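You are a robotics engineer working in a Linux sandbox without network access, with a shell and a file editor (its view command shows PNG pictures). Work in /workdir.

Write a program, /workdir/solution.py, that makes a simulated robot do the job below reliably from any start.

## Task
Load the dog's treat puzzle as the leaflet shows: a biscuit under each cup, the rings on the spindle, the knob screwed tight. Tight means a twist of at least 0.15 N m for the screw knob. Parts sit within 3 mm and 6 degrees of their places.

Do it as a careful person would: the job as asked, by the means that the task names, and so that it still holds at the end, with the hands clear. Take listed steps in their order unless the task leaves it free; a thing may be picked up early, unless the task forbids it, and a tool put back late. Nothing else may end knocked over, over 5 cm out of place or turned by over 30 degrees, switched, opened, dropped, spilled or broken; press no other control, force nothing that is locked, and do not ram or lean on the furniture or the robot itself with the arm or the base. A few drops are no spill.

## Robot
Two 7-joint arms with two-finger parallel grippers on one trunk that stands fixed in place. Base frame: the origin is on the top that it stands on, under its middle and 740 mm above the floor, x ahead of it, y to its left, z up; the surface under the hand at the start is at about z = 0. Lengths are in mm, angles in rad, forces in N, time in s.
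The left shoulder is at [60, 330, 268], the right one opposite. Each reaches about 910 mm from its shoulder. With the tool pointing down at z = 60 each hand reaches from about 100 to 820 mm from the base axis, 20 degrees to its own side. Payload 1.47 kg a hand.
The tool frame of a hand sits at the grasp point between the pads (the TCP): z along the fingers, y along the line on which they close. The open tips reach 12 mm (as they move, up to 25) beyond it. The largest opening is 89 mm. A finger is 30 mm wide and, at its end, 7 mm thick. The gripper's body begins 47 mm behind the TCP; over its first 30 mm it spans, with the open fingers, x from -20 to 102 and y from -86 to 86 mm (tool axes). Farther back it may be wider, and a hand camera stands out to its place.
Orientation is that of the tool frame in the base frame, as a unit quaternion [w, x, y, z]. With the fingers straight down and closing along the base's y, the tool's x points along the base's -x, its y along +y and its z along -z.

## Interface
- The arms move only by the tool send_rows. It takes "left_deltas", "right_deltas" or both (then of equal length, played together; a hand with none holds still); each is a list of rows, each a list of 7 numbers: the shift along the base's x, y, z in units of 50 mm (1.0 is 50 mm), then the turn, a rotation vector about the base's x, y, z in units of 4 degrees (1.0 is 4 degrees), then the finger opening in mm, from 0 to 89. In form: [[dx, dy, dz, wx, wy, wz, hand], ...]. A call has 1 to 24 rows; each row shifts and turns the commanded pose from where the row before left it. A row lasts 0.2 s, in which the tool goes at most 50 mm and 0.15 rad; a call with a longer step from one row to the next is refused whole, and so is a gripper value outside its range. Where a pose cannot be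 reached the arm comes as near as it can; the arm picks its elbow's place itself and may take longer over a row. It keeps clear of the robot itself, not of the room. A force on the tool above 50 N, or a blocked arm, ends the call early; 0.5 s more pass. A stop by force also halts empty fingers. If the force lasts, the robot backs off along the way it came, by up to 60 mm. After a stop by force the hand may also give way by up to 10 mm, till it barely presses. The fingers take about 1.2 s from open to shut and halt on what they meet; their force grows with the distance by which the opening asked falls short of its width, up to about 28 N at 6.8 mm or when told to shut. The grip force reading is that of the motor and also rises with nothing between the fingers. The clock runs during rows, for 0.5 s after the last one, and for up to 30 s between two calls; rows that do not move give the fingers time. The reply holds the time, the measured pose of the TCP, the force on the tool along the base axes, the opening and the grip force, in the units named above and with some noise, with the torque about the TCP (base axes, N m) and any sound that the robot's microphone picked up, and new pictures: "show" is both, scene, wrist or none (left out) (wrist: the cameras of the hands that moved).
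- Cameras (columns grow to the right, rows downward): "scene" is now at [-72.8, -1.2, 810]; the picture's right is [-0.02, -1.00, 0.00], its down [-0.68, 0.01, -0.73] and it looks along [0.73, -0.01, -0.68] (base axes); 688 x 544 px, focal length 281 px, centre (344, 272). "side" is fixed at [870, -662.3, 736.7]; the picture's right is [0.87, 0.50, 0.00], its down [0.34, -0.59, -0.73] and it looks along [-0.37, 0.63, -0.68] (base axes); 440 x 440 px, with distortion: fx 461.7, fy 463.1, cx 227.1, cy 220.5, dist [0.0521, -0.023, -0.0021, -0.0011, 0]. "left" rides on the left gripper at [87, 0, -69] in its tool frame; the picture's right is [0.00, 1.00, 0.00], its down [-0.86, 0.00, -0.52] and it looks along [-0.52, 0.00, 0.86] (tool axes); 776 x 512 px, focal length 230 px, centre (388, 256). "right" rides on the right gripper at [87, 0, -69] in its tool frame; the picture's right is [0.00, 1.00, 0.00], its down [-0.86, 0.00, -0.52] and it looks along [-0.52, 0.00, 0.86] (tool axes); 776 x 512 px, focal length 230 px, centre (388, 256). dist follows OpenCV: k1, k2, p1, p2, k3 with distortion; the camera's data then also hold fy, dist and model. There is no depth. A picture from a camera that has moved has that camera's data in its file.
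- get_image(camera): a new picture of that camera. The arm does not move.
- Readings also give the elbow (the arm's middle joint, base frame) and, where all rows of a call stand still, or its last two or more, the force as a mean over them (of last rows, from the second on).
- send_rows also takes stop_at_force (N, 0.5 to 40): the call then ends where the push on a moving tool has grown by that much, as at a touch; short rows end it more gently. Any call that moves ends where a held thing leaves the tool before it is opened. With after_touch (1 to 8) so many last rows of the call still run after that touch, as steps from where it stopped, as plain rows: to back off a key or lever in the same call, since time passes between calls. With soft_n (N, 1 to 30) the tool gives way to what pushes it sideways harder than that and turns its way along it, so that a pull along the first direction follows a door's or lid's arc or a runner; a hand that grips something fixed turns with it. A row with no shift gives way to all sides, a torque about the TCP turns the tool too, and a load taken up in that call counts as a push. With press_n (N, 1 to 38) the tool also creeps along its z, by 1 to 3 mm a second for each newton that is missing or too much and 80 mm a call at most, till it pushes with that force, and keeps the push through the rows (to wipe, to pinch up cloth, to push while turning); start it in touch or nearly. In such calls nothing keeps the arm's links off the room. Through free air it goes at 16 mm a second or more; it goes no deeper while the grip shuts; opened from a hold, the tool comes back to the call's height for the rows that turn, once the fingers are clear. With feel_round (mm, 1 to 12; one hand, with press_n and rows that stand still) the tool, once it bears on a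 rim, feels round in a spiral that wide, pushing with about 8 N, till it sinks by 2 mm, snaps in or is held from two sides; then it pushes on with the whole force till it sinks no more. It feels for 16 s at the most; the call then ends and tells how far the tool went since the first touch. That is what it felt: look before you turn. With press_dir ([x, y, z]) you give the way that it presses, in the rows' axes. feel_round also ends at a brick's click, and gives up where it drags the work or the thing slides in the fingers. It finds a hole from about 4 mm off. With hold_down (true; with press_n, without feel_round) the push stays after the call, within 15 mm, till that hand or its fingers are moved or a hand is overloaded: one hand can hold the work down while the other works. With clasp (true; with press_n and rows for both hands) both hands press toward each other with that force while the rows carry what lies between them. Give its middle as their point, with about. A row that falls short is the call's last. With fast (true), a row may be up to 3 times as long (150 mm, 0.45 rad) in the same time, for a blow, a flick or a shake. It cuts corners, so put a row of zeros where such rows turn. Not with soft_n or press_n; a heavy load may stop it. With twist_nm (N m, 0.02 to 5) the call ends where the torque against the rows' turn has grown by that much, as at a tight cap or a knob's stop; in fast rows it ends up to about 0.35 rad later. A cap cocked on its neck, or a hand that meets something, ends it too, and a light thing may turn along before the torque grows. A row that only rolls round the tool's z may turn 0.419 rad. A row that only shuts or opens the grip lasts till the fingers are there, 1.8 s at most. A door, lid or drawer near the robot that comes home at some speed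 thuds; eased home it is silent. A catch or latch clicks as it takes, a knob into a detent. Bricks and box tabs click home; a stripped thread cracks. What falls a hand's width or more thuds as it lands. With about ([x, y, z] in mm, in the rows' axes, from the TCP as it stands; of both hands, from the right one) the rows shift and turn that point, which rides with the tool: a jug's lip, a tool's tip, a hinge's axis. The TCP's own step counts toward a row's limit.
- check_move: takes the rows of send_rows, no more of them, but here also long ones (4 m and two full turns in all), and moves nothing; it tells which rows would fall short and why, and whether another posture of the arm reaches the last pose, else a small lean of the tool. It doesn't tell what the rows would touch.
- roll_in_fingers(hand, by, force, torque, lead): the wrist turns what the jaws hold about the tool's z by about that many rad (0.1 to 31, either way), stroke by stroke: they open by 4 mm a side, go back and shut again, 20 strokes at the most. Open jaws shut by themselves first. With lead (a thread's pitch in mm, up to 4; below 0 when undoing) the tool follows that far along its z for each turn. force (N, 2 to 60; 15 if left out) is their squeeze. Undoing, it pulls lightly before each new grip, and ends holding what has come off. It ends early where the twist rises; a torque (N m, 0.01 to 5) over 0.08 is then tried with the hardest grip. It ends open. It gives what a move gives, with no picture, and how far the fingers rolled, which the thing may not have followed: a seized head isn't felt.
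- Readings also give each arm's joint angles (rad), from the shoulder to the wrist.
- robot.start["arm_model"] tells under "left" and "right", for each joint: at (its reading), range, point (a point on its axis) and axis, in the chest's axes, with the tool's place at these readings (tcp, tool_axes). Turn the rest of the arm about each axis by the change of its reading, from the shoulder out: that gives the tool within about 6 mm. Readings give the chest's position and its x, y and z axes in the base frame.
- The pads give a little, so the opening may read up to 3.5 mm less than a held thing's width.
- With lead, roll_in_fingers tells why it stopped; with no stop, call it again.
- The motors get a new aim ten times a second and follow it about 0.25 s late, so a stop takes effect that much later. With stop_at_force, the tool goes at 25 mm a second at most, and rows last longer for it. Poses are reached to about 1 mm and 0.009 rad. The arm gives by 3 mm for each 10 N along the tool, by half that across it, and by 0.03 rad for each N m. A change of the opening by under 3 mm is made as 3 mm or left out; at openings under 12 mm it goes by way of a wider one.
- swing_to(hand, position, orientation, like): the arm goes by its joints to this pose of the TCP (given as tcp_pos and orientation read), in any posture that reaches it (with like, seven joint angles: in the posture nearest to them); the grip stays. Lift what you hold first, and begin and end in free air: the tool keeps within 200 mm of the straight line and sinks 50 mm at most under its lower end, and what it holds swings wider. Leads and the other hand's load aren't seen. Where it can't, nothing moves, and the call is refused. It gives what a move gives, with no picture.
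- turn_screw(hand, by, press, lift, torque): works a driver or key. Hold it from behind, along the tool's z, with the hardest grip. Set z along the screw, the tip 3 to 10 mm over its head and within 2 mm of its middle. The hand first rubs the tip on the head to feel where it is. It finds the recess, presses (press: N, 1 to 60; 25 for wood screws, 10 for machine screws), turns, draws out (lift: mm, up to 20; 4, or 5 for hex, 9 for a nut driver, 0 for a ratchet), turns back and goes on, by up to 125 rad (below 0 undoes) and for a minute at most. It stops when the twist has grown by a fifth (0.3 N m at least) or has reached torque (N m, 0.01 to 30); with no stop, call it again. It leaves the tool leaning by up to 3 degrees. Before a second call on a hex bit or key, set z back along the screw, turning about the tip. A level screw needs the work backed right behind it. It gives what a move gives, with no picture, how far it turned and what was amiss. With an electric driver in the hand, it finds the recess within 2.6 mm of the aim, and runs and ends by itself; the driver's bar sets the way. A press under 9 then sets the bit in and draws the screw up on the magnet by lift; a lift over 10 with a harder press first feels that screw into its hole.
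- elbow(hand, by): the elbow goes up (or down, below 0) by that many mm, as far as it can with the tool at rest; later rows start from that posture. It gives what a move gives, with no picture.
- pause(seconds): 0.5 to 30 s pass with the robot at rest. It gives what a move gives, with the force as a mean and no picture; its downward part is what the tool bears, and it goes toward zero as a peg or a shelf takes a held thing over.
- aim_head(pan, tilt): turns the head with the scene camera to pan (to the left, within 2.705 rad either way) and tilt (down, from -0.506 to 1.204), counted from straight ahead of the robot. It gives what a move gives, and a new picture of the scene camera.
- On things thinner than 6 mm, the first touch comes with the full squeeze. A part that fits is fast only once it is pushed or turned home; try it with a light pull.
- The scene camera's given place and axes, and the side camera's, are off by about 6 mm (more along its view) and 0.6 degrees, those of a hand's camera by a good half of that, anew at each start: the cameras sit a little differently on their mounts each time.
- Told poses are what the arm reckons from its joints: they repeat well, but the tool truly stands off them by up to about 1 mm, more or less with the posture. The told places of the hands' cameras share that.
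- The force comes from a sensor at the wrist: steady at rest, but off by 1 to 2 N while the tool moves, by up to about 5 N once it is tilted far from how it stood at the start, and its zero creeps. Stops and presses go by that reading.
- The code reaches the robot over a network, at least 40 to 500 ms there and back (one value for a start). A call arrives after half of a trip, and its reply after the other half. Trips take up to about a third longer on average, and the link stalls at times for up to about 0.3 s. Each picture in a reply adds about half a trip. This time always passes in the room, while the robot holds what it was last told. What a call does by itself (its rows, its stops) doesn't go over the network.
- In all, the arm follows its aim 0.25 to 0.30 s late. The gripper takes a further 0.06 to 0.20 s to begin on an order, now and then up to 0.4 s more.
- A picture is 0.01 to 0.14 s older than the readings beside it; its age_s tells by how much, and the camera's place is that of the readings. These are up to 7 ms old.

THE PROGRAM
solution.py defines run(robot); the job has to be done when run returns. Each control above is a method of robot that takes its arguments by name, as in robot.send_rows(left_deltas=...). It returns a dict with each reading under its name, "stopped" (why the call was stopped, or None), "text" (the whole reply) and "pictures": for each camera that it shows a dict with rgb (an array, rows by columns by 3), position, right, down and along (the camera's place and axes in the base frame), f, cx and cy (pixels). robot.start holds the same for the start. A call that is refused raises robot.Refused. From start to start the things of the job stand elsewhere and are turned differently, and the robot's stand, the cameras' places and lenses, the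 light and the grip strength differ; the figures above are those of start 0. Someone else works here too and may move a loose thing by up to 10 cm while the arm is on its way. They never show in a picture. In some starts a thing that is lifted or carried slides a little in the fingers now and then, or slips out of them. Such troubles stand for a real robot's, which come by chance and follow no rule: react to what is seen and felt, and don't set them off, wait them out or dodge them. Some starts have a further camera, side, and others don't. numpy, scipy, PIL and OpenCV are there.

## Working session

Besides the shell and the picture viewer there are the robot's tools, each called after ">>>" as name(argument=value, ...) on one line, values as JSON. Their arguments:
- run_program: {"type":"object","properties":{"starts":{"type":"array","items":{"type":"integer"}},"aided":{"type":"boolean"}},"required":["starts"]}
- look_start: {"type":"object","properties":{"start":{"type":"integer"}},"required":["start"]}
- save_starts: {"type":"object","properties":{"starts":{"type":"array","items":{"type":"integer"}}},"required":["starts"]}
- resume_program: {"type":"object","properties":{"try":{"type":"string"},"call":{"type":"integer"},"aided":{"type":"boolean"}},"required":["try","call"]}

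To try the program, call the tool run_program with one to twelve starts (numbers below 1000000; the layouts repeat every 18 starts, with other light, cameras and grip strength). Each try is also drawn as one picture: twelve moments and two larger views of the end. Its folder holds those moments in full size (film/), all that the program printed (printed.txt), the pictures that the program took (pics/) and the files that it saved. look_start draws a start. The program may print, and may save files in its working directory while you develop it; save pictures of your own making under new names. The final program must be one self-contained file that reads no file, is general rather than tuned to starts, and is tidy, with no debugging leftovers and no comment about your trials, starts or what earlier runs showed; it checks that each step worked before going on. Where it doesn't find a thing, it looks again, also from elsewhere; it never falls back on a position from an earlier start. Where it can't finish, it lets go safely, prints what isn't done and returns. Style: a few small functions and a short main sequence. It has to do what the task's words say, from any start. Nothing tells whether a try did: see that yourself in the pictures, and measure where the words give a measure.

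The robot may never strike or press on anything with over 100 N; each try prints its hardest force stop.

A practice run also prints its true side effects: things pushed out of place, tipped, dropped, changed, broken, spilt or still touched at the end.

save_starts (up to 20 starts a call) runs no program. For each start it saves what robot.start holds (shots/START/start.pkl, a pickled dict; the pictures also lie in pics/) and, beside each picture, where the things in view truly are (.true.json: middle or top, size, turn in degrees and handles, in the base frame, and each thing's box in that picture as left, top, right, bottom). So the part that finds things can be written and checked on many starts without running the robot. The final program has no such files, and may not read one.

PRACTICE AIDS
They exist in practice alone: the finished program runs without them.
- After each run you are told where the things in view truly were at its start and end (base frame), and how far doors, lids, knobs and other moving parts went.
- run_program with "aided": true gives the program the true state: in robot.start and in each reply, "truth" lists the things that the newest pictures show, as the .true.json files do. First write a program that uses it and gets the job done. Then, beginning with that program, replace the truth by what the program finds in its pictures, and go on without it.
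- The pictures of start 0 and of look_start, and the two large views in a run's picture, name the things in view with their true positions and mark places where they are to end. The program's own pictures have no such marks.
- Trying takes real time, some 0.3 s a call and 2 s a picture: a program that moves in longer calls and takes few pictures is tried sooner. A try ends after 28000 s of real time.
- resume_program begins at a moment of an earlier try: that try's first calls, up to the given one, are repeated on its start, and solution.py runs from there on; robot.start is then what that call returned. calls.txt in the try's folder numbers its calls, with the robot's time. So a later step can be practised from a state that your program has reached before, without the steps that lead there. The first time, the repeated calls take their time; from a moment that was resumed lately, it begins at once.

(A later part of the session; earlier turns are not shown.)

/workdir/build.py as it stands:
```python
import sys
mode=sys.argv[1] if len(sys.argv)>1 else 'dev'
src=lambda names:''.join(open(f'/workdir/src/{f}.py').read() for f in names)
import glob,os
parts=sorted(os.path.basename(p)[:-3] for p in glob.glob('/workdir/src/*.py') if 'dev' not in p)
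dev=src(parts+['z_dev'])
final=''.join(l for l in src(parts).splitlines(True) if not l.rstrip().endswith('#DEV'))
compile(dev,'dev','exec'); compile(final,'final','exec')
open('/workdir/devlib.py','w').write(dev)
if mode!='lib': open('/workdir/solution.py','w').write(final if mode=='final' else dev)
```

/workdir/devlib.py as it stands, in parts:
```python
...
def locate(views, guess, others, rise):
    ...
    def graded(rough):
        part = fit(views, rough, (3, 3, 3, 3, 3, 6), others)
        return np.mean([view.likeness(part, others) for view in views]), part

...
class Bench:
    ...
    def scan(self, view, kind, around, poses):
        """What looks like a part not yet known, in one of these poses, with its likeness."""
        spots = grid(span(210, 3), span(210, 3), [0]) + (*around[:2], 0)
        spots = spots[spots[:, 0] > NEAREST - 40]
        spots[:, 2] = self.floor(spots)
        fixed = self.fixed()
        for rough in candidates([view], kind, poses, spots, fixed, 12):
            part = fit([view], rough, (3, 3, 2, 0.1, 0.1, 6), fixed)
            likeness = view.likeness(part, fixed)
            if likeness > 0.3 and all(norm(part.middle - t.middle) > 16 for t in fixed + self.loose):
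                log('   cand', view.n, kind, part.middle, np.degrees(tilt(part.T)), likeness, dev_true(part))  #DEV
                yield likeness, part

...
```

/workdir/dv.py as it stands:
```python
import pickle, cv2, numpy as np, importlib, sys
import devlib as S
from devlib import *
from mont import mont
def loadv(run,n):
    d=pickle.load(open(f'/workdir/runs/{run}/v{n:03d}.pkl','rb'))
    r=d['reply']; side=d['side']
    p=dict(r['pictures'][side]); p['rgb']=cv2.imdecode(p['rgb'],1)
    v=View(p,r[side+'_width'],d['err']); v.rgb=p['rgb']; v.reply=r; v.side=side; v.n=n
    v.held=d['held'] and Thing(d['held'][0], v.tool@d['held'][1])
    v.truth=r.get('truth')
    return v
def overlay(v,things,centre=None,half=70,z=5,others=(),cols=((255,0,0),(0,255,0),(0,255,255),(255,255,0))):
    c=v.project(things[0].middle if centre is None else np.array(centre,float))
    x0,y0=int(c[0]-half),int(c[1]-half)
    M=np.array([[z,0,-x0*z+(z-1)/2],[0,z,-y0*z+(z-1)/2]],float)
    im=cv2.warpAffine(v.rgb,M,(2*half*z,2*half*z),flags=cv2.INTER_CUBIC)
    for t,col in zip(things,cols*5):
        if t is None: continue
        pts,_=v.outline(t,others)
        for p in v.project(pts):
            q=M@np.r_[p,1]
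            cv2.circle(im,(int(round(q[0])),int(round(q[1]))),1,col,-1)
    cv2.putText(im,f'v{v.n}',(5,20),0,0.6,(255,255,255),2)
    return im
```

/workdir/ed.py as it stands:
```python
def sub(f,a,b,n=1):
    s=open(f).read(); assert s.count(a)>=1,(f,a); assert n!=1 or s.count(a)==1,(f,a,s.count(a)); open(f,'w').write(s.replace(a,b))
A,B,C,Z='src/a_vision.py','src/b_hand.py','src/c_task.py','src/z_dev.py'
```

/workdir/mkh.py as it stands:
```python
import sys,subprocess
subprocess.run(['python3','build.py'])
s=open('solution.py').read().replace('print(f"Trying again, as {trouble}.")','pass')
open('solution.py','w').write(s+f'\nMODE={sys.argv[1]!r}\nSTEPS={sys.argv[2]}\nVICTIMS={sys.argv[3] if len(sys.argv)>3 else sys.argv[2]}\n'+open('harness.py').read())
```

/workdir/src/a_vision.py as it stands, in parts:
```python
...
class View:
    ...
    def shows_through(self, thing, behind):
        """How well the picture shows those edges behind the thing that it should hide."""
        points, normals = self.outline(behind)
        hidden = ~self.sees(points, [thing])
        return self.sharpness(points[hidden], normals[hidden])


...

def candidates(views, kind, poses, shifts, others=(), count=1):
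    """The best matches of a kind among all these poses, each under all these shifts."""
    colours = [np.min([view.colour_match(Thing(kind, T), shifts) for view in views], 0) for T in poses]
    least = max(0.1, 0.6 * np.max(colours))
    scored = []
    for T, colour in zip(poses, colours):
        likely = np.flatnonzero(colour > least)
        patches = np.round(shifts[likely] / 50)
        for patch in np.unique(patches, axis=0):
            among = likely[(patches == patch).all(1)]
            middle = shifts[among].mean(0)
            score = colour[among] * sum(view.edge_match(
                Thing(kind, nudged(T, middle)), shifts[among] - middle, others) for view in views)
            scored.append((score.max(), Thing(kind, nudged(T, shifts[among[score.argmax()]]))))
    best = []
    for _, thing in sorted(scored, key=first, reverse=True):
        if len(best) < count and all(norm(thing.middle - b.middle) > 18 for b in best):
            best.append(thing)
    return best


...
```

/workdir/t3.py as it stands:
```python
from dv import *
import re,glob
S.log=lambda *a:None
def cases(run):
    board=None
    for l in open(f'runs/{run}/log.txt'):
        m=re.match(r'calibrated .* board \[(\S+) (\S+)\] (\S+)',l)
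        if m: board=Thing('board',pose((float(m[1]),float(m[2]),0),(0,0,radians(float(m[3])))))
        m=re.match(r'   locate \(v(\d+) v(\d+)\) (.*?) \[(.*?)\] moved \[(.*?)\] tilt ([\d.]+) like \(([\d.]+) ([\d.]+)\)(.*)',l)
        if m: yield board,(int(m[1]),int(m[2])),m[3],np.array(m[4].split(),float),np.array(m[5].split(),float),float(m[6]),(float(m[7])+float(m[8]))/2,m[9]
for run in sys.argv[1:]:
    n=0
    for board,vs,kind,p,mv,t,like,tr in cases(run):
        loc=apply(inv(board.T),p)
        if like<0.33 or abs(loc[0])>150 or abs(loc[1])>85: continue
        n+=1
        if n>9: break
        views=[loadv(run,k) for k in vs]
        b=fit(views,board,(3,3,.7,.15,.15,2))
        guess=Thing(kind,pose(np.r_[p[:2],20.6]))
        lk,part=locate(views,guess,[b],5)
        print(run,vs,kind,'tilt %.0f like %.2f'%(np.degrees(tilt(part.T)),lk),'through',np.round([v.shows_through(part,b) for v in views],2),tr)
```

```bash
cd /workdir; python3 - <<'E'
from ed import *
sub(A,'''def candidates(views, kind''','''def grade(views, part, others):
    """The part's likeness in these views. It counts against it if the board shows through."""
    board = next(thing for thing in others if thing.kind == "board")
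    through = np.mean([view.shows_through(part, board) for view in views])
    likeness = np.mean([view.likeness(part, others) for view in views])
    return likeness * np.clip((0.56 - through) / 0.15, 0, 1)


def candidates(views, kind''')
sub(C,"return np.mean([view.likeness(part, others) for view in views]), part","return grade(views, part, others), part")
sub(C,"likeness = view.likeness(part, fixed)","likeness = grade([view], part, fixed)")
E
python3 build.py lib; python3 t3.py 019_start5 019_start9 019_start12; python3 mkh.py topple "[0,1,4,5,12]"
```

```text
019_start5 (14, 15) marrow biscuit tilt 1 like 0.00 through [0.67 0.62]  TRUE [-66.88 -145.68 -18.98] tilt 0
019_start5 (18, 19) marrow biscuit tilt 1 like 0.00 through [0.73 0.61]  TRUE [-66.97 -145.88 -19.65] tilt 0
019_start5 (21, 22) marrow biscuit tilt 2 like 0.00 through [0.68 0.6 ]  TRUE [-67.62 -145.33 -22.31] tilt 0
019_start5 (25, 26) marrow biscuit tilt 1 like 0.00 through [0.7  0.63]  TRUE [-67.04 -145.36 -19.73] tilt 0
019_start5 (28, 29) marrow biscuit tilt 1 like 0.00 through [0.67 0.6 ]  TRUE [-67.57 -144.24 -21.42] tilt 0
019_start5 (32, 33) marrow biscuit tilt 2 like 0.00 through [0.72 0.62]  TRUE [-66.65 -145.15 -19.21] tilt 0
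019_start5 (39, 40) marrow biscuit tilt 2 like 0.00 through [0.69 0.62]  TRUE [-67.73 -147.57 -25.61] tilt 0
019_start5 (42, 43) marrow biscuit tilt 2 like 0.00 through [0.67 0.61]  TRUE [-66.90 -145.32 -19.44] tilt 0
019_start5 (46, 47) marrow biscuit tilt 1 like 0.00 through [0.71 0.64]  TRUE [-67.05 -145.80 -20.17] tilt 0
019_start9 (14, 15) marrow biscuit tilt 0 like 0.00 through [0.72 0.53]  
019_start9 (16, 17) marrow biscuit tilt 2 like 0.00 through [0.48 0.64]  
019_start9 (26, 27) marrow biscuit tilt 0 like 0.68 through [0.27 0.34]  
019_start9 (43, 44) marrow biscuit tilt 1 like 0.67 through [0.32 0.33]  TRUE [-0.78 0.46 0.05] tilt 180
019_start9 (107, 108) yellow cup tilt 1 like 0.00 through [0.52 0.65]  TRUE [146.31 353.53 -2.69] tilt 0
019_start9 (109, 110) yellow cup tilt 0 like 0.00 through [0.69 0.62]  TRUE [138.21 346.66 -1.59] tilt 0
019_start9 (111, 112) yellow cup tilt 2 like 0.00 through [0.59 0.7 ]  TRUE [140.16 341.78 6.54] tilt 0
019_start9 (114, 115) yellow cup tilt 4 like 0.00 through [0.68 0.57]  TRUE [141.44 332.57 -8.56] tilt 0
019_start9 (116, 117) yellow cup tilt 1 like 0.00 through [0.56 0.56]  TRUE [142.83 334.99 -8.39] tilt 0
019_start12 (14, 15) marrow biscuit tilt 89 like 0.37 through [0.45 0.41]  TRUE [123.34 -168.86 -22.20] tilt 90
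019_start12 (16, 17) marrow biscuit tilt 90 like 0.19 through [0.51 0.49]  TRUE [126.11 -173.42 -18.59] tilt 90
019_start12 (26, 27) marrow biscuit tilt 0 like 0.67 through [0.28 0.34]  TRUE [-0.37 -0.13 -0.18] tilt 0
019_start12 (44, 45) marrow biscuit tilt 3 like 0.66 through [0.29 0.38]  TRUE [-1.04 -0.25 -0.18] tilt 0
```

```bash
cd /workdir; python3 mkh.py topple "[0,1,2,3,4,6,12]" "[1,3,4,6,12]"
```

```text
(no output)
```

>>> run_program(starts=[5,9,12], aided=true)

```text
start 5: the program ran to its end; ended at 1494 s after 705 calls; force stops 0; side effects: none; picture: runs/020_start5/film.png
truly, at the start (base frame, mm): puzzle board middle [494.0, -46.0, 46.0], turned -158.0 degrees; marrow biscuit middle [589.0, -398.0, 14.0], turned 91.0 degrees; red puzzle cup middle [477.0, 176.0, 28.0], turned 85.0 degrees; marrow biscuit middle [588.0, -348.0, 14.0], turned 91.0 degrees; yellow puzzle cup middle [482.0, 241.0, 28.0], turned 105.0 degrees; marrow biscuit middle [587.0, -298.0, 14.0], turned 91.0 degrees; green puzzle cup middle [488.0, 306.0, 28.0], turned 70.0 degrees; marrow biscuit middle [587.0, -248.0, 14.0], turned 91.0 degrees; blue puzzle cup middle [491.0, 370.0, 28.0], turned 110.0 degrees; ring biscuit middle [516.0, -364.0, 10.0], turned 91.0 degrees; chew ring middle [554.0, 180.0, 10.0], turned 85.0 degrees; ring biscuit middle [515.0, -284.0, 10.0], turned 91.0 degrees; chew ring middle [560.0, 262.0, 10.0], turned 85.0 degrees; screw knob middle [567.0, 348.0, 18.0], turned 85.0 degrees; leaflet middle [205.0, -23.0, 133.0], turned 92.0 degrees; treat tray middle [548.0, -324.0, 7.0], turned 91.0 degrees
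truly, at the end (base frame, mm): puzzle board middle [494.0, -50.0, 46.0], turned -158.0 degrees; marrow biscuit middle [388.0, -47.0, 31.0], turned 147.0 degrees; red puzzle cup middle [601.0, -52.0, 45.0], turned -14.0 degrees; marrow biscuit middle [569.0, 27.0, 31.0], turned 128.0 degrees; yellow puzzle cup middle [482.0, 241.0, 28.0], turned 105.0 degrees; marrow biscuit middle [420.0, -126.0, 31.0], turned -160.0 degrees; green puzzle cup middle [570.0, 26.0, 45.0], turned -158.0 degrees; marrow biscuit middle [601.0, -51.0, 31.0], turned 68.0 degrees; blue puzzle cup middle [491.0, 370.0, 28.0], turned 110.0 degrees; ring biscuit middle [516.0, -364.0, 10.0], turned 91.0 degrees; chew ring middle [554.0, 180.0, 10.0], turned 85.0 degrees; ring biscuit middle [515.0, -284.0, 10.0], turned 91.0 degrees; chew ring middle [560.0, 262.0, 10.0], turned 85.0 degrees; screw knob middle [494.0, -50.0, 99.0], turned -24.0 degrees; treat tray middle [548.0, -324.0, 7.0], turned 91.0 degrees; parts tray middle [525.0, 271.0, 7.0], turned 85.0 degrees

start 9: the program ran to its end; ended at 1905 s after 915 calls; force stops 0; side effects: treat ring0 broken; picture: runs/020_start9/film.png
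truly, at the start (base frame, mm): puzzle board middle [473.0, -93.0, 46.0], turned 171.0 degrees; marrow biscuit middle [532.0, -428.0, 14.0], turned 93.0 degrees; red puzzle cup middle [426.0, 89.0, 24.0], turned 172.0 degrees; marrow biscuit middle [529.0, -378.0, 14.0], turned 93.0 degrees; yellow puzzle cup middle [467.0, 241.0, 28.0], turned 114.0 degrees; marrow biscuit middle [526.0, -329.0, 14.0], turned 93.0 degrees; green puzzle cup middle [462.0, 306.0, 28.0], turned 79.0 degrees; marrow biscuit middle [523.0, -279.0, 14.0], turned 93.0 degrees; blue puzzle cup middle [455.0, 369.0, 28.0], turned 119.0 degrees; ring biscuit middle [458.0, -398.0, 10.0], turned 93.0 degrees; chew ring middle [456.0, 163.0, 10.0], turned 8.0 degrees; ring biscuit middle [453.0, -318.0, 10.0], turned 93.0 degrees; chew ring middle [541.0, 273.0, 10.0], turned 94.0 degrees; screw knob middle [535.0, 359.0, 18.0], turned 94.0 degrees; treat tray middle [487.0, -356.0, 7.0], turned 93.0 degrees; leaflet middle [197.0, -62.0, 133.0], turned 89.0 degrees
truly, at the end (base frame, mm): puzzle board middle [473.0, -93.0, 46.0], turned 171.0 degrees; marrow biscuit middle [576.0, -67.0, 31.0], turned 158.0 degrees; red puzzle cup middle [564.0, -150.0, 45.0], turned 177.0 degrees; marrow biscuit middle [383.0, -37.0, 31.0], turned -168.0 degrees; yellow puzzle cup middle [487.0, 194.0, 23.0], turned -42.0 degrees; marrow biscuit middle [370.0, -119.0, 31.0], turned 120.0 degrees; green puzzle cup middle [577.0, -67.0, 45.0], turned 111.0 degrees; marrow biscuit middle [564.0, -149.0, 31.0], turned 39.0 degrees; blue puzzle cup middle [455.0, 369.0, 28.0], turned 119.0 degrees; ring biscuit middle [476.0, -344.0, 10.0], turned 167.0 degrees; chew ring middle [456.0, 163.0, 10.0],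 turned 8.0 degrees; ring biscuit middle [503.0, -375.0, 10.0], turned -116.0 degrees; chew ring middle [541.0, 273.0, 10.0], turned 94.0 degrees; screw knob middle [469.0, -62.0, 37.0], turned -4.0 degrees; treat tray middle [492.0, -364.0, 7.0], turned 94.0 degrees; parts tray middle [504.0, 277.0, 7.0], turned 94.0 degrees
FAILED screw knob the screw knob could not be put in its place

start 12: the program crashed; ended at 1104 s after 471 calls; force stops 0; side effects: cup red on the floor; cup green is still touched; picture: runs/020_start12/film.png
truly, at the start (base frame, mm): puzzle board middle [543.0, -84.0, 46.0], turned 21.0 degrees; marrow biscuit middle [593.0, -481.0, 14.0], turned 79.0 degrees; red puzzle cup middle [511.0, 125.0, 28.0], turned 91.0 degrees; marrow biscuit middle [603.0, -432.0, 14.0], turned 79.0 degrees; yellow puzzle cup middle [510.0, 190.0, 28.0], turned 111.0 degrees; marrow biscuit middle [612.0, -383.0, 14.0], turned 79.0 degrees; green puzzle cup middle [510.0, 255.0, 28.0], turned 76.0 degrees; marrow biscuit middle [622.0, -334.0, 14.0], turned 79.0 degrees; blue puzzle cup middle [507.0, 319.0, 28.0], turned 116.0 degrees; ring biscuit middle [529.0, -433.0, 10.0], turned 79.0 degrees; chew ring middle [587.0, 136.0, 10.0], turned 91.0 degrees; ring biscuit middle [544.0, -355.0, 10.0], turned 79.0 degrees; chew ring middle [586.0, 218.0, 10.0], turned 91.0 degrees; screw knob middle [585.0, 304.0, 18.0], turned 91.0 degrees; leaflet middle [253.0, -143.0, 133.0], turned 91.0 degrees; parts tray middle [550.0, 223.0, 7.0], turned 91.0 degrees
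truly, at the end (base frame, mm): 
~~~~~~~~~~^^^^^^^^^^^^^^^^^^^^^^^^^^^^^^^^^^^^^^^^^^^^^^^^^^^^^^
  File "solution.py", line 609, in travel
    self.move(self.raised(self.tool, clear), self.raised(goal, clear))
    ~~~~~~~~~^^^^^^^^^^^^^^^^^^^^^^^^^^^^^^^^^^^^^^^^^^^^^^^^^^^^^^^^^
  File "solution.py", line 590, in move
    raise Trouble(f"the {self.side} arm fell short")
<run_path>.Trouble: the left arm fell short

During handling of the above exception, another exception occurred:

Traceback (most recent call last):
  File "solution.py", line 1412, in run
    try: complete(bench, LEAFLET[n]); log('DONE', LEAFLET[n].kind)
         ~~~~~~~~^^^^^^^^^^^^^^^^^^^
  File "solution.py", line 1242, in complete
    attempt(load, bench, step)
    ~~~~~~~^^^^^^^^^^^^^^^^^^^
  File "solution.py", line 1236, in attempt
    empty_hand(bench)
    ~~~~~~~~~~^^^^^^^
  File "solution.py", line 1206, in empty_hand
    hand.set_down(hand.source @ inv(hand.held.T))
    ~~~~~~~~~~~~~^^^^^^^^^^^^^^^^^^^^^^^^^^^^^^^^
  File "solution.py", line 653, in set_down
    self.travel(goal)
    ~~~~~~~~~~~^^^^^^
  File "solution.py", line 609, in travel
    self.move(self.raised(self.tool, clear), self.raised(goal, clear))
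    ~~~~~~~~~^^^^^^^^^^^^^^^^^^^^^^^^^^^^^^^^^^^^^^^^^^^^^^^^^^^^^^^^^
  File "solution.py", line 590, in move
    raise Trouble(f"the {self.side} arm fell short")
<run_path>.Trouble: the left arm fell short

During handling of the above exception, another exception occurred:

Traceback (most recent call last):
  File "solution.py", line 1413, in run
    except Trouble as t: print('FAILED', LEAFLET[n].kind, t); log('FAILED', t); empty_hand(bench)
                                                                                ~~~~~~~~~~^^^^^^^
  File "solution.py", line 1206, in empty_hand
    hand.set_down(hand.source @ inv(hand.held.T))
    ~~~~~~~~~~~~~^^^^^^^^^^^^^^^^^^^^^^^^^^^^^^^^
  File "solution.py", line 653, in set_down
    self.travel(goal)
    ~~~~~~~~~~~^^^^^^
  File "solution.py", line 609, in travel
    self.move(self.raised(self.tool, clear), self.raised(goal, clear))
    ~~~~~~~~~^^^^^^^^^^^^^^^^^^^^^^^^^^^^^^^^^^^^^^^^^^^^^^^^^^^^^^^^^
  File "solution.py", line 590, in move
    raise Trouble(f"the {self.side} arm fell short")
<run_path>.Trouble: the left arm fell short
```

```bash
cd /workdir; for s in 5 9 12; do echo == $s; grep -n "STEP\|SABOT\|TROUBLE\|DONE\|FAILED\|locate\|pre \|plan\|spot\|grip\|stop" runs/020_start$s/log.txt | cut -c1-200 > /tmp/l$s.txt; wc -l /tmp/l$s.txt; done; grep -n "STEP\|SABOT\|TROUBLE\|DONE\|FAILED\|plan\|spot" runs/020_start5/log.txt | cut -c1-150
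```

```text
== 5
205 /tmp/l5.txt
== 9
285 /tmp/l9.txt
== 12
119 /tmp/l12.txt
35:STEP marrow biscuit (-98 42 20.60) 0 t 74.30 j1 (0.47 0.69)
38:  plan 0.32 right [230.00 0.00] (0.00 14.00 0.00) gap 14.05 end 
53:DONE marrow biscuit
54:STEP marrow biscuit (98 42 20.60) 0 t 117.70 j1 (0.47 0.87)
57:  plan 0.36 right [230.00 0.00] (0.00 14.00 0.00) gap 14.26 end 
61:TROUBLE the marrow biscuit has slipped out [576.16 -179.64 30.57]
69:STEP marrow biscuit (98 42 20.60) 1 t 172.10 j1 (0.47 0.14)
72:  plan 9.05 right [-112.47 -18.00] (-10.00 14.00 3.00) gap 4.47 end 48.00
76:  spot 9.20 [574.20 -268.26 24.15] -140.00
81:STEP marrow biscuit (98 42 20.60) 2 t 230.00 j1 (0.47 -0.11)
84:  plan 0.07 right [190.00 0.00] (0.00 14.00 0.00) gap 28.36 end 
99:DONE marrow biscuit
100:STEP marrow biscuit (-98 -42 20.60) 0 t 273.70 j1 (0.47 -0.10)
103:  plan 0.32 right [180.00 0.00] (0.00 14.00 0.00) gap 11.05 end 
121:DONE marrow biscuit
122:STEP marrow biscuit (98 -42 20.60) 0 t 321.70 j1 (0.47 0.13)
125:  plan 0.11 right [180.00 0.00] (0.00 14.00 0.00) gap 17.56 end 
127:TROUBLE the marrow biscuit is not where it was [590.15 -400.24 67.69]
135:STEP marrow biscuit (98 -42 20.60) 1 t 355.10 j1 (0.47 -0.01)
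145:  plan 0.40 right [155.00 0.00] (5.00 14.00 0.00) gap 14.23 end 
149:TROUBLE the marrow biscuit has slipped out [589.56 -176.14 35.67]
157:STEP marrow biscuit (98 -42 20.60) 2 t 433.40 j1 (0.47 -0.46)
160:  plan 9.12 right [-110.61 -18.00] (-10.00 7.00 3.00) gap 5.26 end 48.00
164:  spot 9.18 [573.25 -269.06 23.08] -140.00
169:STEP marrow biscuit (98 -42 20.60) 3 t 494.90 j1 (0.47 -0.25)
172:  plan 0.07 right [185.00 0.00] (0.00 14.00 0.00) gap 27.68 end 
187:DONE marrow biscuit
188:STEP red cup (-98 42 20.60) 0 t 541.20 j1 (0.47 -0.21)
191:  plan 0.14 left [175.00 0.00] (0.00 14.00 0.00) gap 16.47 end 
194:TROUBLE the red cup has slipped out [484.17 59.55 70.38]
201:STEP red cup (-98 42 20.60) 1 t 602.30 j1 (1.03 -0.22)
203:  plan 5.16 right [-93.19 -24.00] (-10.00 14.00 0.00) gap 24.74 end 48.00
206:  spot 10.60 [578.22 -264.88 27.31] -140.00
211:STEP red cup (-98 42 20.60) 2 t 667.60 j1 (0.51 0.31)
214:  plan 0.07 right [185.00 0.00] (0.00 14.00 0.00) gap 35.35 end 
228:DONE red cup
229:STEP green cup (-98 -42 20.60) 0 t 710.90 j1 (0.51 0.38)
232:  plan 0.12 left [185.00 0.00] (0.00 14.00 0.00) gap 17.32 end 
235:TROUBLE the green cup has slipped out [459.87 113.55 50.58]
242:STEP green cup (-98 -42 20.60) 1 t 778.20 j1 (2.99 -0.11)
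245:  plan 5.15 left [-125.96 -18.00] (-5.00 14.00 0.00) gap 13.59 end 48.00
248:  spot 16.93 [440.00 90.36 27.97] 90.00
253:STEP green cup (-98 -42 20.60) 2 t 854.50 j1 (3.00 -0.11)
265:  plan 0.10 left [135.00 0.00] (0.00 14.00 0.00) gap 22.03 end 
282:DONE green cup
283:STEP screw knob (0 0 74.50) 0 t 938.70 j1 (3.06 -0.11)
286:  plan 0.09 left [175.00 0.00] (0.00 14.00 0.00) gap 20.15 end 
289:TROUBLE the screw knob has slipped out [560.57 368.95 52.78]
296:STEP screw knob (0 0 74.50) 1 t 1006.10 j1 (3.05 -0.11)
303:  plan 32.61 left [95.76 0.00] (10.00 14.00 0.00) gap 7.76 end 0.00
306:  spot 13.87 [440.00 79.95 25.04] 90.00
311:STEP screw knob (0 0 74.50) 2 t 1098.60 j1 (3.05 -0.11)
314:  plan 24.24 right [-63.32 -18.00] (-5.00 14.00 0.00) gap 11.68 end 48.00
317:  spot 13.09 [563.23 -264.87 31.53] -140.00
322:STEP screw knob (0 0 74.50) 3 t 1176.10 j1 (0.53 0.17)
326:  plan 24.49 right [195.34 48.00] (10.00 14.00 0.00) gap 15.96 end -24.00
329:  spot 16.86 [575.00 -239.05 37.62] -90.00
334:STEP screw knob (0 0 74.50) 4 t 1247.80 j1 (0.53 0.13)
338:  plan 0.27 right [155.03 0.00] (0.00 14.00 0.00) gap 11.68 end 30.16
341:  spot 15.83 [565.62 -262.87 26.71] -140.00
346:STEP screw knob (0 0 74.50) 5 t 1313.80 j1 (0.53 0.10)
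349:  plan 25.19 right [248.67 48.00] (10.00 14.00 0.00) gap 12.53 end -24.00
352:  spot 16.64 [575.00 -240.57 38.10] -90.00
357:STEP screw knob (0 0 74.50) 6 t 1371.80 j1 (0.53 0.17)
360:  plan 16.71 right [271.16 48.00] (15.00 14.00 0.00) gap 9.93 end -24.00
363:  spot 14.69 [575.00 -241.34 33.41] -90.00
368:STEP screw knob (0 0 74.50) 7 t 1429.20 j1 (0.53 0.25)
371:  plan 0.51 right [245.00 0.00] (0.00 14.00 0.00) gap 12.67 end 
393:DONE screw knob
```

```bash
cd /workdir; grep -n "STEP\|SABOT\|TROUBLE\|DONE\|FAILED\|plan\|spot" runs/020_start9/log.txt | cut -c1-150
```

```text
34:STEP marrow biscuit (-98 42 20.60) 0 t 72.00 j1 (0.24 0.77)
37:  plan 0.35 right [185.00 0.00] (0.00 14.00 0.00) gap 10.80 end 
39:TROUBLE the marrow biscuit is not where it was [523.60 -279.38 65.22]
47:STEP marrow biscuit (-98 42 20.60) 1 t 101.30 j1 (0.24 0.61)
56:  plan 0.94 right [260.00 0.00] (5.00 14.00 0.00) gap 11.49 end 
71:DONE marrow biscuit
72:STEP marrow biscuit (98 42 20.60) 0 t 160.80 j1 (0.24 0.79)
75:  plan 0.34 right [180.00 0.00] (0.00 14.00 0.00) gap 10.89 end 
79:TROUBLE the marrow biscuit has slipped out [451.20 -190.76 51.67]
87:STEP marrow biscuit (98 42 20.60) 1 t 211.40 j1 (0.24 0.05)
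100:  plan 11.32 right [-74.89 -18.00] (-10.00 7.00 0.00) gap 2.03 end 48.00
102:TROUBLE the marrow biscuit is not where it was [400.87 -191.53 51.57]
110:STEP marrow biscuit (98 42 20.60) 2 t 272.50 j1 (0.24 0.03)
114:  plan 12.07 right [-73.14 -18.00] (-10.00 7.00 3.00) gap 2.29 end 48.00
119:  spot 9.28 [515.00 -322.10 23.91] -90.00
124:STEP marrow biscuit (98 42 20.60) 3 t 336.80 j1 (0.24 0.13)
127:  plan 4.77 right [176.85 -24.00] (-10.00 14.00 0.00) gap 16.71 end 48.00
131:  spot 6.73 [515.00 -319.53 22.50] -90.00
136:STEP marrow biscuit (98 42 20.60) 4 t 393.00 j1 (0.24 -0.11)
139:  plan 0.08 right [180.00 0.00] (0.00 14.00 0.00) gap 23.69 end 
157:DONE marrow biscuit
158:STEP marrow biscuit (-98 -42 20.60) 0 t 438.70 j1 (0.24 -0.08)
161:  plan 0.27 right [135.00 0.00] (0.00 14.00 0.00) gap 13.99 end 
179:DONE marrow biscuit
180:STEP marrow biscuit (98 -42 20.60) 0 t 483.80 j1 (0.24 0.07)
183:  plan 0.07 right [175.00 0.00] (0.00 14.00 0.00) gap 24.09 end 
187:TROUBLE the marrow biscuit has slipped out [487.00 -190.86 48.97]
195:STEP marrow biscuit (98 -42 20.60) 1 t 533.40 j1 (0.24 -0.25)
208:  plan 2.00 left [80.00 0.00] (10.00 14.00 0.00) gap 8.87 end 
223:DONE marrow biscuit
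224:STEP red cup (-98 42 20.60) 0 t 608.80 j1 (0.83 -0.28)
226:  plan 0.57 right [225.00 0.00] (0.00 14.00 0.00) gap 28.63 end 
229:TROUBLE the red cup has slipped out [505.60 -345.36 54.77]
233:STEP red cup (-98 42 20.60) 1 t 663.70 j1 (0.36 0.29)
236:  plan 7.96 right [238.06 48.00] (10.00 7.00 0.00) gap 7.33 end -24.00
239:  spot 15.51 [524.20 -352.28 38.88] -140.00
244:STEP red cup (-98 42 20.60) 2 t 718.70 j1 (0.36 0.43)
247:  plan 0.07 right [175.00 0.00] (0.00 14.00 0.00) gap 35.41 end 
264:DONE red cup
265:STEP green cup (-98 -42 20.60) 0 t 761.00 j1 (0.36 0.45)
268:  plan 0.12 left [180.00 0.00] (0.00 14.00 0.00) gap 16.26 end 
272:TROUBLE the green cup has slipped out [533.51 25.48 83.79]
279:STEP green cup (-98 -42 20.60) 1 t 810.60 j1 (0.22 0.12)
289:  plan 8.98 left [88.08 42.00] (10.00 7.00 0.00) gap 6.31 end -24.00
292:  spot 20.19 [535.95 182.24 38.62] 115.00
297:STEP green cup (-98 -42 20.60) 2 t 884.00 j1 (0.30 0.12)
309:  plan 9.12 left [112.86 -12.00] (10.00 14.00 0.00) gap 6.16 end 48.00
312:  spot 20.01 [538.79 200.21 44.02] 140.00
317:STEP green cup (-98 -42 20.60) 3 t 956.70 j1 (0.65 0.12)
327:  plan 0.08 left [170.00 0.00] (0.00 14.00 0.00) gap 21.99 end 
341:DONE green cup
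342:STEP screw knob (0 0 74.50) 0 t 1023.40 j1 (0.59 0.12)
345:  plan 0.08 left [185.00 0.00] (0.00 14.00 0.00) gap 20.00 end 
349:TROUBLE the screw knob has slipped out [489.41 78.98 58.19]
357:STEP screw knob (0 0 74.50) 1 t 1072.20 j1 (1.27 0.12)
367:  plan 0.38 left [100.00 0.00] (0.00 14.00 0.00) gap 15.20 end 
421:TROUBLE the screw knob does not go in [475.81 -92.02 131.89]
430:STEP screw knob (0 0 74.50) 2 t 1249.60 j1 (1.19 0.12)
434:  plan 0.38 left [100.00 0.00] (0.00 14.00 0.00) gap 15.14 end 
488:TROUBLE the screw knob does not go in [474.41 -93.22 132.39]
497:STEP screw knob (0 0 74.50) 3 t 1405.80 j1 (1.12 0.12)
501:  plan 0.38 left [100.00 0.00] (0.00 14.00 0.00) gap 15.51 end 
504:TROUBLE the screw knob has slipped out [473.21 -93.22 132.69]
512:STEP screw knob (0 0 74.50) 4 t 1460.30 j1 (1.19 0.12)
526:  plan 25.32 right [193.76 30.00] (10.00 14.00 0.00) gap 19.39 end -24.00
530:  spot 18.65 [470.00 -314.23 35.30] -90.00
535:STEP screw knob (0 0 74.50) 5 t 1584.40 j1 (0.35 0.92)
544:  plan 26.30 right [204.42 36.00] (15.00 14.00 0.00) gap 7.56 end -24.00
547:  spot 17.23 [500.00 -327.16 32.36] -90.00
552:STEP screw knob (0 0 74.50) 6 t 1676.30 j1 (0.35 0.46)
568:  plan 25.51 right [190.39 30.00] (10.00 14.00 0.00) gap 27.01 end -24.00
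571:  spot 19.83 [470.00 -315.44 37.60] -90.00
576:STEP screw knob (0 0 74.50) 7 t 1794.00 j1 (0.35 0.70)
591:  plan 24.71 right [182.41 42.00] (10.00 14.00 0.00) gap 43.42 end -24.00
593:TROUBLE the screw knob is not where it was [499.46 -376.43 57.69]
601:FAILED the screw knob could not be put in its place
```

```bash
cd /workdir; tail -45 runs/020_start12/log.txt | cut -c1-190; tail -12 runs/020_start12/calls.txt | cut -c1-260
```

```text
TROUBLE no red cup is to be seen [580.99 164.01 200.03]
   board v115 [542.93 -83.88 -0.25] [0.01 0.07 0.09] like 0.75
   locate (v115 v116) red cup [437.29 -79.09 44.86] moved [0.86 1.10 0.39] tilt 3.53 like 0.05 
   locate (v115 v116 v117 v118) red cup [436.81 -79.16 43.06] moved [0.38 1.02 -1.41] tilt 4.38 like 0.04 
STEP red cup (-98 42 20.60) 5 t 746.00 j1 (-0.09 0.93)
TROUBLE no red cup is to be seen [579.48 162.97 199.84]
   board v127 [542.97 -83.97 -0.28] [0.05 0.05 0.02] like 0.77
   locate (v127 v128) red cup [437.62 -79.21 44.25] moved [1.17 1.12 -0.16] tilt 3.51 like 0.06 
   locate (v127 v128 v129 v130) red cup [437.48 -79.49 43.12] moved [1.03 0.84 -1.29] tilt 5.19 like 0.04 
STEP red cup (-98 42 20.60) 6 t 810.00 j1 (-0.09 0.95)
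TROUBLE no red cup is to be seen [580.70 164.24 200.07]
   board v139 [542.84 -84.01 -0.13] [-0.02 0.04 -0.04] like 0.77
   locate (v139 v140) red cup [437.69 -79.26 44.51] moved [1.37 0.99 -0.04] tilt 3.84 like 0.07 
   locate (v139 v140 v141 v142) red cup [437.69 -79.32 43.15] moved [1.37 0.93 -1.40] tilt 5.47 like 0.03 
STEP red cup (-98 42 20.60) 7 t 879.20 j1 (-0.09 0.96)
TROUBLE no red cup is to be seen [579.53 163.48 199.61]
   board v151 [542.74 -84.11 -0.18] [-0.08 0.04 -0.03] like 0.76
   locate (v151 v152) red cup [437.62 -79.17 44.90] moved [1.41 1.08 0.42] tilt 3.64 like 0.05 
   locate (v151 v152 v153 v154) red cup [436.02 -79.20 41.75] moved [-0.20 1.05 -2.73] tilt 4.50 like 0.03 
FAILED the red cup could not be put in its place
STEP green cup (-98 -42 20.60) 0 t 949.30 j1 (-0.09 0.92)
   locate (v155 v156) green cup [509.44 255.11 27.98] moved [-1.72 -0.24 0.13] tilt 0.35 like 0.77 
   tray v155 parts tray [549.90 223.30 0.00] 0.00 0.89
  plan 0.12 left [185.00 0.00] (0.00 14.00 0.00) gap 17.23 end 
  pre v157 [509.53 255.22 1.49] [0.15 0.10 -2.42] like 0.61 
  grip 19.60 21.20 [0.28 -0.00 55.96] (-0.30 0.60 -0.70)
TROUBLE the green cup has slipped out [548.24 413.86 52.35]
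TROUBLE the left arm fell short [458.44 -127.94 150.05]
STEP green cup (-98 -42 20.60) 1 t 1007.70 j1 (3.06 0.53)
   locate (v159 v160) green cup [571.36 415.42 18.66] moved [-4.63 7.68 -5.34] tilt 89.48 like 0.76 
   tray v159 parts tray [552.70 225.40 0.00] 0.00 0.69
  plan 6.72 left [148.30 48.00] (10.00 14.00 0.00) gap 11.08 end -24.00
  pre v161 [591.51 402.72 18.03] [-0.27 -0.09 -0.42] like 0.66 
  grip 45.20 24.30 [6.66 0.00 26.96] (-0.60 0.40 -0.10)
  spot 9.39 [515.00 242.88 37.22] 90.00
   stop stopped in row 12 (left hand): the force on the tool changed by as much as was asked; the  [515.44 242.66 36.85] (-0.30 0.30 -0.20)
TROUBLE the left arm fell short [458.54 -127.74 149.75]
STEP green cup (-98 -42 20.60) 2 t 1069.00 j1 (3.06 0.53)
   locate (v163 v164) green cup [515.55 248.87 27.35] moved [0.08 -5.92 -0.65] tilt 0.62 like 0.74 
   tray v163 parts tray [551.30 224.70 0.00] 0.00 0.97
  plan 0.37 left [120.00 0.00] (0.00 14.00 0.00) gap 15.52 end 
  pre v165 [515.43 248.78 3.31] [-0.11 -0.04 -0.05] like 0.72 
  grip 19.60 19.70 [0.04 0.00 53.84] (-0.40 0.20 -0.40)
TROUBLE the left arm fell short [473.04 -106.84 122.25]
FAILED the left arm fell short
460 1083.6 s send_rows
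461 1084.6 s elbow
462 1088.3 s send_rows
463 1089.3 s send_rows
464 1090.6 s send_rows
465 1095.7 s send_rows
466 1097.2 s send_rows
467 1100.5 s send_rows
468 1100.7 s get_image
469 1101.9 s elbow
470 1102.8 s send_rows
471 1103.7 s send_rows
```

```bash
cd /workdir; sed -n '349,372p;501,530p' runs/020_start9/log.txt | cut -c1-190; sed -n '28,33p;94,118p' runs/020_start9/log.txt | cut -c1-190;  grep -n "ring biscuit" runs/020_start9/log.txt | cut -c1-150 | head -20
```

```text
TROUBLE the screw knob has slipped out [489.41 78.98 58.19]
   TRUTH marrow biscuit (383.00 -37.00 31.00) -168.00 180
   TRUTH yellow puzzle cup (488.00 193.00 23.00) -40.00 116
   TRUTH marrow biscuit (370.00 -119.00 31.00) 120.00 180
   TRUTH screw knob (493.00 103.00 15.00) -32.00 179
   board v170 [473.99 -93.36 0.23] [-0.01 0.02 0.02] like 0.78
   locate (v170 v171) screw knob [475.01 -93.55 99.35] moved [0.99 -0.21 1.62] tilt 1.65 like 0.00 TRUE [18.99 196.55 -85.35] tilt 180
   locate (v170 v171 v172 v173) screw knob [474.00 -93.49 98.27] moved [-0.02 -0.15 0.55] tilt 5.14 like 0.00 TRUE [20.00 196.49 -84.27] tilt 180
STEP screw knob (0 0 74.50) 1 t 1072.20 j1 (1.27 0.12)
   locate (v174 v175) screw knob [501.93 78.72 26.83] moved [12.12 11.70 12.83] tilt 115.79 like 0.24 TRUE [-7.93 24.28 -12.83] tilt 180
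   locate (v174 v175 v176 v177) screw knob [500.74 80.31 25.91] moved [10.93 13.29 11.91] tilt 91.91 like 0.22 TRUE [-6.74 22.69 -11.91] tilt 180
   cand v178 screw knob [490.58 105.86 15.08] 0.00 0.53 TRUE [3.42 -2.86 -1.08] tilt 180
   cand v178 screw knob [491.58 104.72 20.58] 30.00 0.57 TRUE [2.42 -1.72 -6.58] tilt 180
   cand v178 screw knob [473.32 115.48 17.99] 90.00 0.43 TRUE [20.68 -12.48 -3.99] tilt 180
   cand v178 screw knob [494.87 195.23 23.22] 115.00 0.36 TRUE [-0.87 -92.23 -9.22] tilt 180
   locate (v179 v180) screw knob [493.94 102.54 23.94] moved [2.35 -2.18 3.36] tilt 1.34 like 0.53 TRUE [0.06 0.46 -9.94] tilt 180
   locate (v179 v180 v181 v182) screw knob [493.85 102.72 23.57] moved [2.27 -2.00 3.00] tilt 1.27 like 0.52 TRUE [0.15 0.28 -9.57] tilt 180
   tray v179 parts tray [504.00 276.70 0.00] 0.00 0.88
  plan 0.38 left [100.00 0.00] (0.00 14.00 0.00) gap 15.20 end 
  pre v183 [493.86 102.72 9.84] [0.05 0.00 0.20] like 0.31 TRUE [0.15 0.27 -9.84] tilt 180
  grip 35.20 23.00 [0.71 -0.00 27.34] (-0.70 -0.20 1.00)
   held v184 [-0.00 0.20 0.35] [0.00 -0.60 0.00] like 0.37 0.37 w 35.20 23.30 TRUE [-1.38 0.90 10.62] tilt 180
   board v184 [473.97 -93.06 0.05] [-0.04 0.01 0.03] like 0.78
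   off [0.23 1.15 -10.46] [0.41 -0.29 -0.00]
  plan 0.38 left [100.00 0.00] (0.00 14.00 0.00) gap 15.51 end 
  pre v219 [495.04 102.37 9.73] [0.05 -0.00 0.24] like 0.30 TRUE [-0.04 -0.38 -9.73] tilt 180
  grip 34.90 22.50 [0.50 0.00 26.55] (-0.50 -0.10 1.10)
TROUBLE the screw knob has slipped out [473.21 -93.22 132.69]
   TRUTH marrow biscuit (383.00 -37.00 31.00) -168.00 180
   TRUTH yellow puzzle cup (487.00 194.00 23.00) -42.00 117
   TRUTH marrow biscuit (370.00 -119.00 31.00) 120.00 180
   TRUTH screw knob (469.00 -62.00 37.00) -4.00 150
   board v220 [473.81 -93.19 -0.08] [0.04 0.08 -0.01] like 0.78
   locate (v220 v221) screw knob [478.43 -94.66 113.19] moved [4.49 -1.41 15.77] tilt 10.57 like 0.01 TRUE [-9.43 32.66 -76.19] tilt 150
   locate (v220 v221 v222 v223) screw knob [481.34 -87.57 93.64] moved [7.40 5.68 -3.78] tilt 91.03 like 0.13 TRUE [-12.34 25.57 -56.64] tilt 150
STEP screw knob (0 0 74.50) 4 t 1460.30 j1 (1.19 0.12)
   locate (v224 v225) screw knob [473.98 -92.96 33.41] moved [0.46 0.61 -1.19] tilt 1.28 like 0.00 TRUE [-4.98 30.96 3.59] tilt 150
   locate (v224 v225 v226 v227) screw knob [471.26 -79.95 46.66] moved [-2.26 13.63 12.06] tilt 94.12 like 0.31 TRUE [-2.26 17.95 -9.66] tilt 150
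   cand v228 screw knob [473.39 -68.37 34.17] 0.00 0.31 TRUE [-4.39 6.37 2.83] tilt 150
   cand v228 screw knob [459.66 -303.83 17.25] 0.00 0.31 TRUE [9.34 241.83 19.75] tilt 150
   cand v228 screw knob [460.83 -303.84 26.98] 60.00 0.33 TRUE [8.17 241.84 10.02] tilt 150
   cand v228 screw knob [466.84 -71.68 38.57] 90.00 0.56 TRUE [2.16 9.68 -1.57] tilt 150
   locate (v229 v230) screw knob [467.24 -66.56 38.70] moved [0.40 5.13 0.13] tilt 90.98 like 0.39 TRUE [1.76 4.56 -1.70] tilt 150
   locate (v229 v230 v231 v232) screw knob [470.47 -63.12 38.52] moved [3.63 8.56 -0.05] tilt 60.72 like 0.34 TRUE [-1.47 1.12 -1.52] tilt 150
   locate (v233 v234) screw knob [466.39 -63.43 39.47] moved [-6.99 4.94 5.30] tilt 90.47 like 0.42 TRUE [2.61 1.43 -2.47] tilt 150
   locate (v233 v234 v235 v236) screw knob [471.42 -64.33 35.77] moved [-1.97 4.04 1.61] tilt 2.74 like 0.36 TRUE [-2.42 2.33 1.23] tilt 150
   locate (v237 v238) screw knob [458.73 -317.10 22.34] moved [-2.10 -13.26 -4.64] tilt 35.31 like 0.43 TRUE [10.27 255.10 14.66] tilt 150
   locate (v237 v238 v239 v240) screw knob [458.26 -316.99 11.96] moved [-2.56 -13.15 -15.02] tilt 173.40 like 0.46 TRUE [10.74 254.99 25.04] tilt 150
   tray v237 treat tray [488.00 -356.00 0.00] 0.00 0.99
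  plan 25.32 right [193.76 30.00] (10.00 14.00 0.00) gap 19.39 end -24.00
  pre v241 [459.79 -316.64 25.75] [-0.04 -0.04 -0.12] like 0.52 TRUE [10.78 255.01 25.16] tilt 150
   stop stopped in row 20 (right hand): the force on the tool changed by as much as was asked; the [456.30 -316.96 31.67] (1.10 0.60 -0.40)
  grip 40.00 27.60 [-0.61 0.00 7.41] (0.30 1.50 3.10)
  spot 18.65 [470.00 -314.23 35.30] -90.00
   cand v10 marrow biscuit [528.92 -379.22 14.16] 0.00 0.77 TRUE [0.08 1.22 -0.16] tilt 0
   cand v10 marrow biscuit [526.11 -329.24 14.27] 0.00 0.79 TRUE [-0.11 0.24 -0.27] tilt 0
   cand v10 marrow biscuit [457.55 -317.93 13.67] 0.00 0.45 TRUE [68.45 -11.07 0.33] tilt 0
   cand v10 marrow biscuit [461.68 -395.32 13.14] 0.00 0.46 TRUE [67.32 17.32 0.86] tilt 0
   cand v10 ring biscuit [452.63 -318.23 9.23] 0.00 0.86 TRUE [0.37 0.23 0.77] tilt 0
   cand v10 ring biscuit [457.04 -398.59 8.84] 0.00 0.84 TRUE [0.96 0.59 1.16] tilt 0
   cand v41 marrow biscuit [456.17 -70.81 30.20] 90.00 0.32 TRUE [-54.17 -117.19 -20.20] tilt 90
   cand v41 marrow biscuit [424.37 -15.76 34.29] 60.01 0.49 TRUE [-22.37 -172.24 -24.29] tilt 90
   cand v41 marrow biscuit [427.10 -161.86 30.89] 90.00 0.35 TRUE [-25.10 -26.14 -20.89] tilt 90
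   locate (v42 v43) marrow biscuit [401.60 -189.80 11.86] moved [1.77 -0.29 1.77] tilt 78.98 like 0.51 TRUE [0.40 1.80 -1.86] tilt 90
   locate (v42 v43 v44 v45) marrow biscuit [399.85 -189.66 6.13] moved [0.02 -0.15 -3.96] tilt 92.51 like 0.50 TRUE [2.15 1.66 3.87] tilt 90
   tray v42 treat tray [488.00 -355.30 0.00] 0.00 0.87
  plan 11.32 right [-74.89 -18.00] (-10.00 7.00 0.00) gap 2.03 end 48.00
  pre v46 [402.33 -199.29 6.20] [-0.12 0.01 -0.37] like 0.19 TRUE [2.27 1.65 4.24] tilt 90
TROUBLE the marrow biscuit is not where it was [400.87 -191.53 51.57]
   TRUTH marrow biscuit (532.00 -428.00 14.00) 93.00 0
   TRUTH marrow biscuit (529.00 -378.00 14.00) 93.00 0
   TRUTH marrow biscuit (402.00 -188.00 10.00) -76.00 90
   TRUTH marrow biscuit (564.00 -149.00 31.00) 39.00 0
   board v47 [473.89 -93.09 0.34] [-0.15 0.03 0.00] like 0.76
   locate (v47 v48) marrow biscuit [369.35 -117.40 24.90] moved [-1.23 1.91 -6.16] tilt 92.82 like 0.22 TRUE [32.65 -70.60 -14.90] tilt 90
   locate (v47 v48 v49 v50) marrow biscuit [372.18 -117.02 28.47] moved [1.60 2.30 -2.59] tilt 92.03 like 0.08 TRUE [29.82 -70.98 -18.47] tilt 90
STEP marrow biscuit (98 42 20.60) 2 t 272.50 j1 (0.24 0.03)
   locate (v51 v52) marrow biscuit [402.04 -189.79 12.85] moved [2.20 -0.13 6.72] tilt 80.65 like 0.53 TRUE [-0.04 1.79 -2.85] tilt 90
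   locate (v51 v52 v53 v54) marrow biscuit [399.55 -189.54 5.89] moved [-0.29 0.12 -0.24] tilt 92.01 like 0.50 TRUE [2.45 1.54 4.11] tilt 90
   tray v51 treat tray [488.70 -355.30 0.00] 0.00 0.88
  plan 12.07 right [-73.14 -18.00] (-10.00 7.00 3.00) gap 2.29 end 48.00
  pre v55 [402.46 -199.09 5.97] [0.01 0.01 -0.26] like 0.25 TRUE [2.35 1.50 4.38] tilt 90
   stop stopped in row 20 (right hand): the force on the tool changed by as much as was asked; the [400.10 -191.86 28.67] (-0.20 -0.50 0.10)
   squeeze 17.54 19.60 5.80
  grip 19.60 5.80 [-0.22 -0.00 24.05] (0.30 -0.40 0.50)
32:   cand v10 ring biscuit [452.63 -318.23 9.23] 0.00 0.86 TRUE [0.37 0.23 0.77] tilt 0
33:   cand v10 ring biscuit [457.04 -398.59 8.84] 0.00 0.84 TRUE [0.96 0.59 1.16] tilt 0
```

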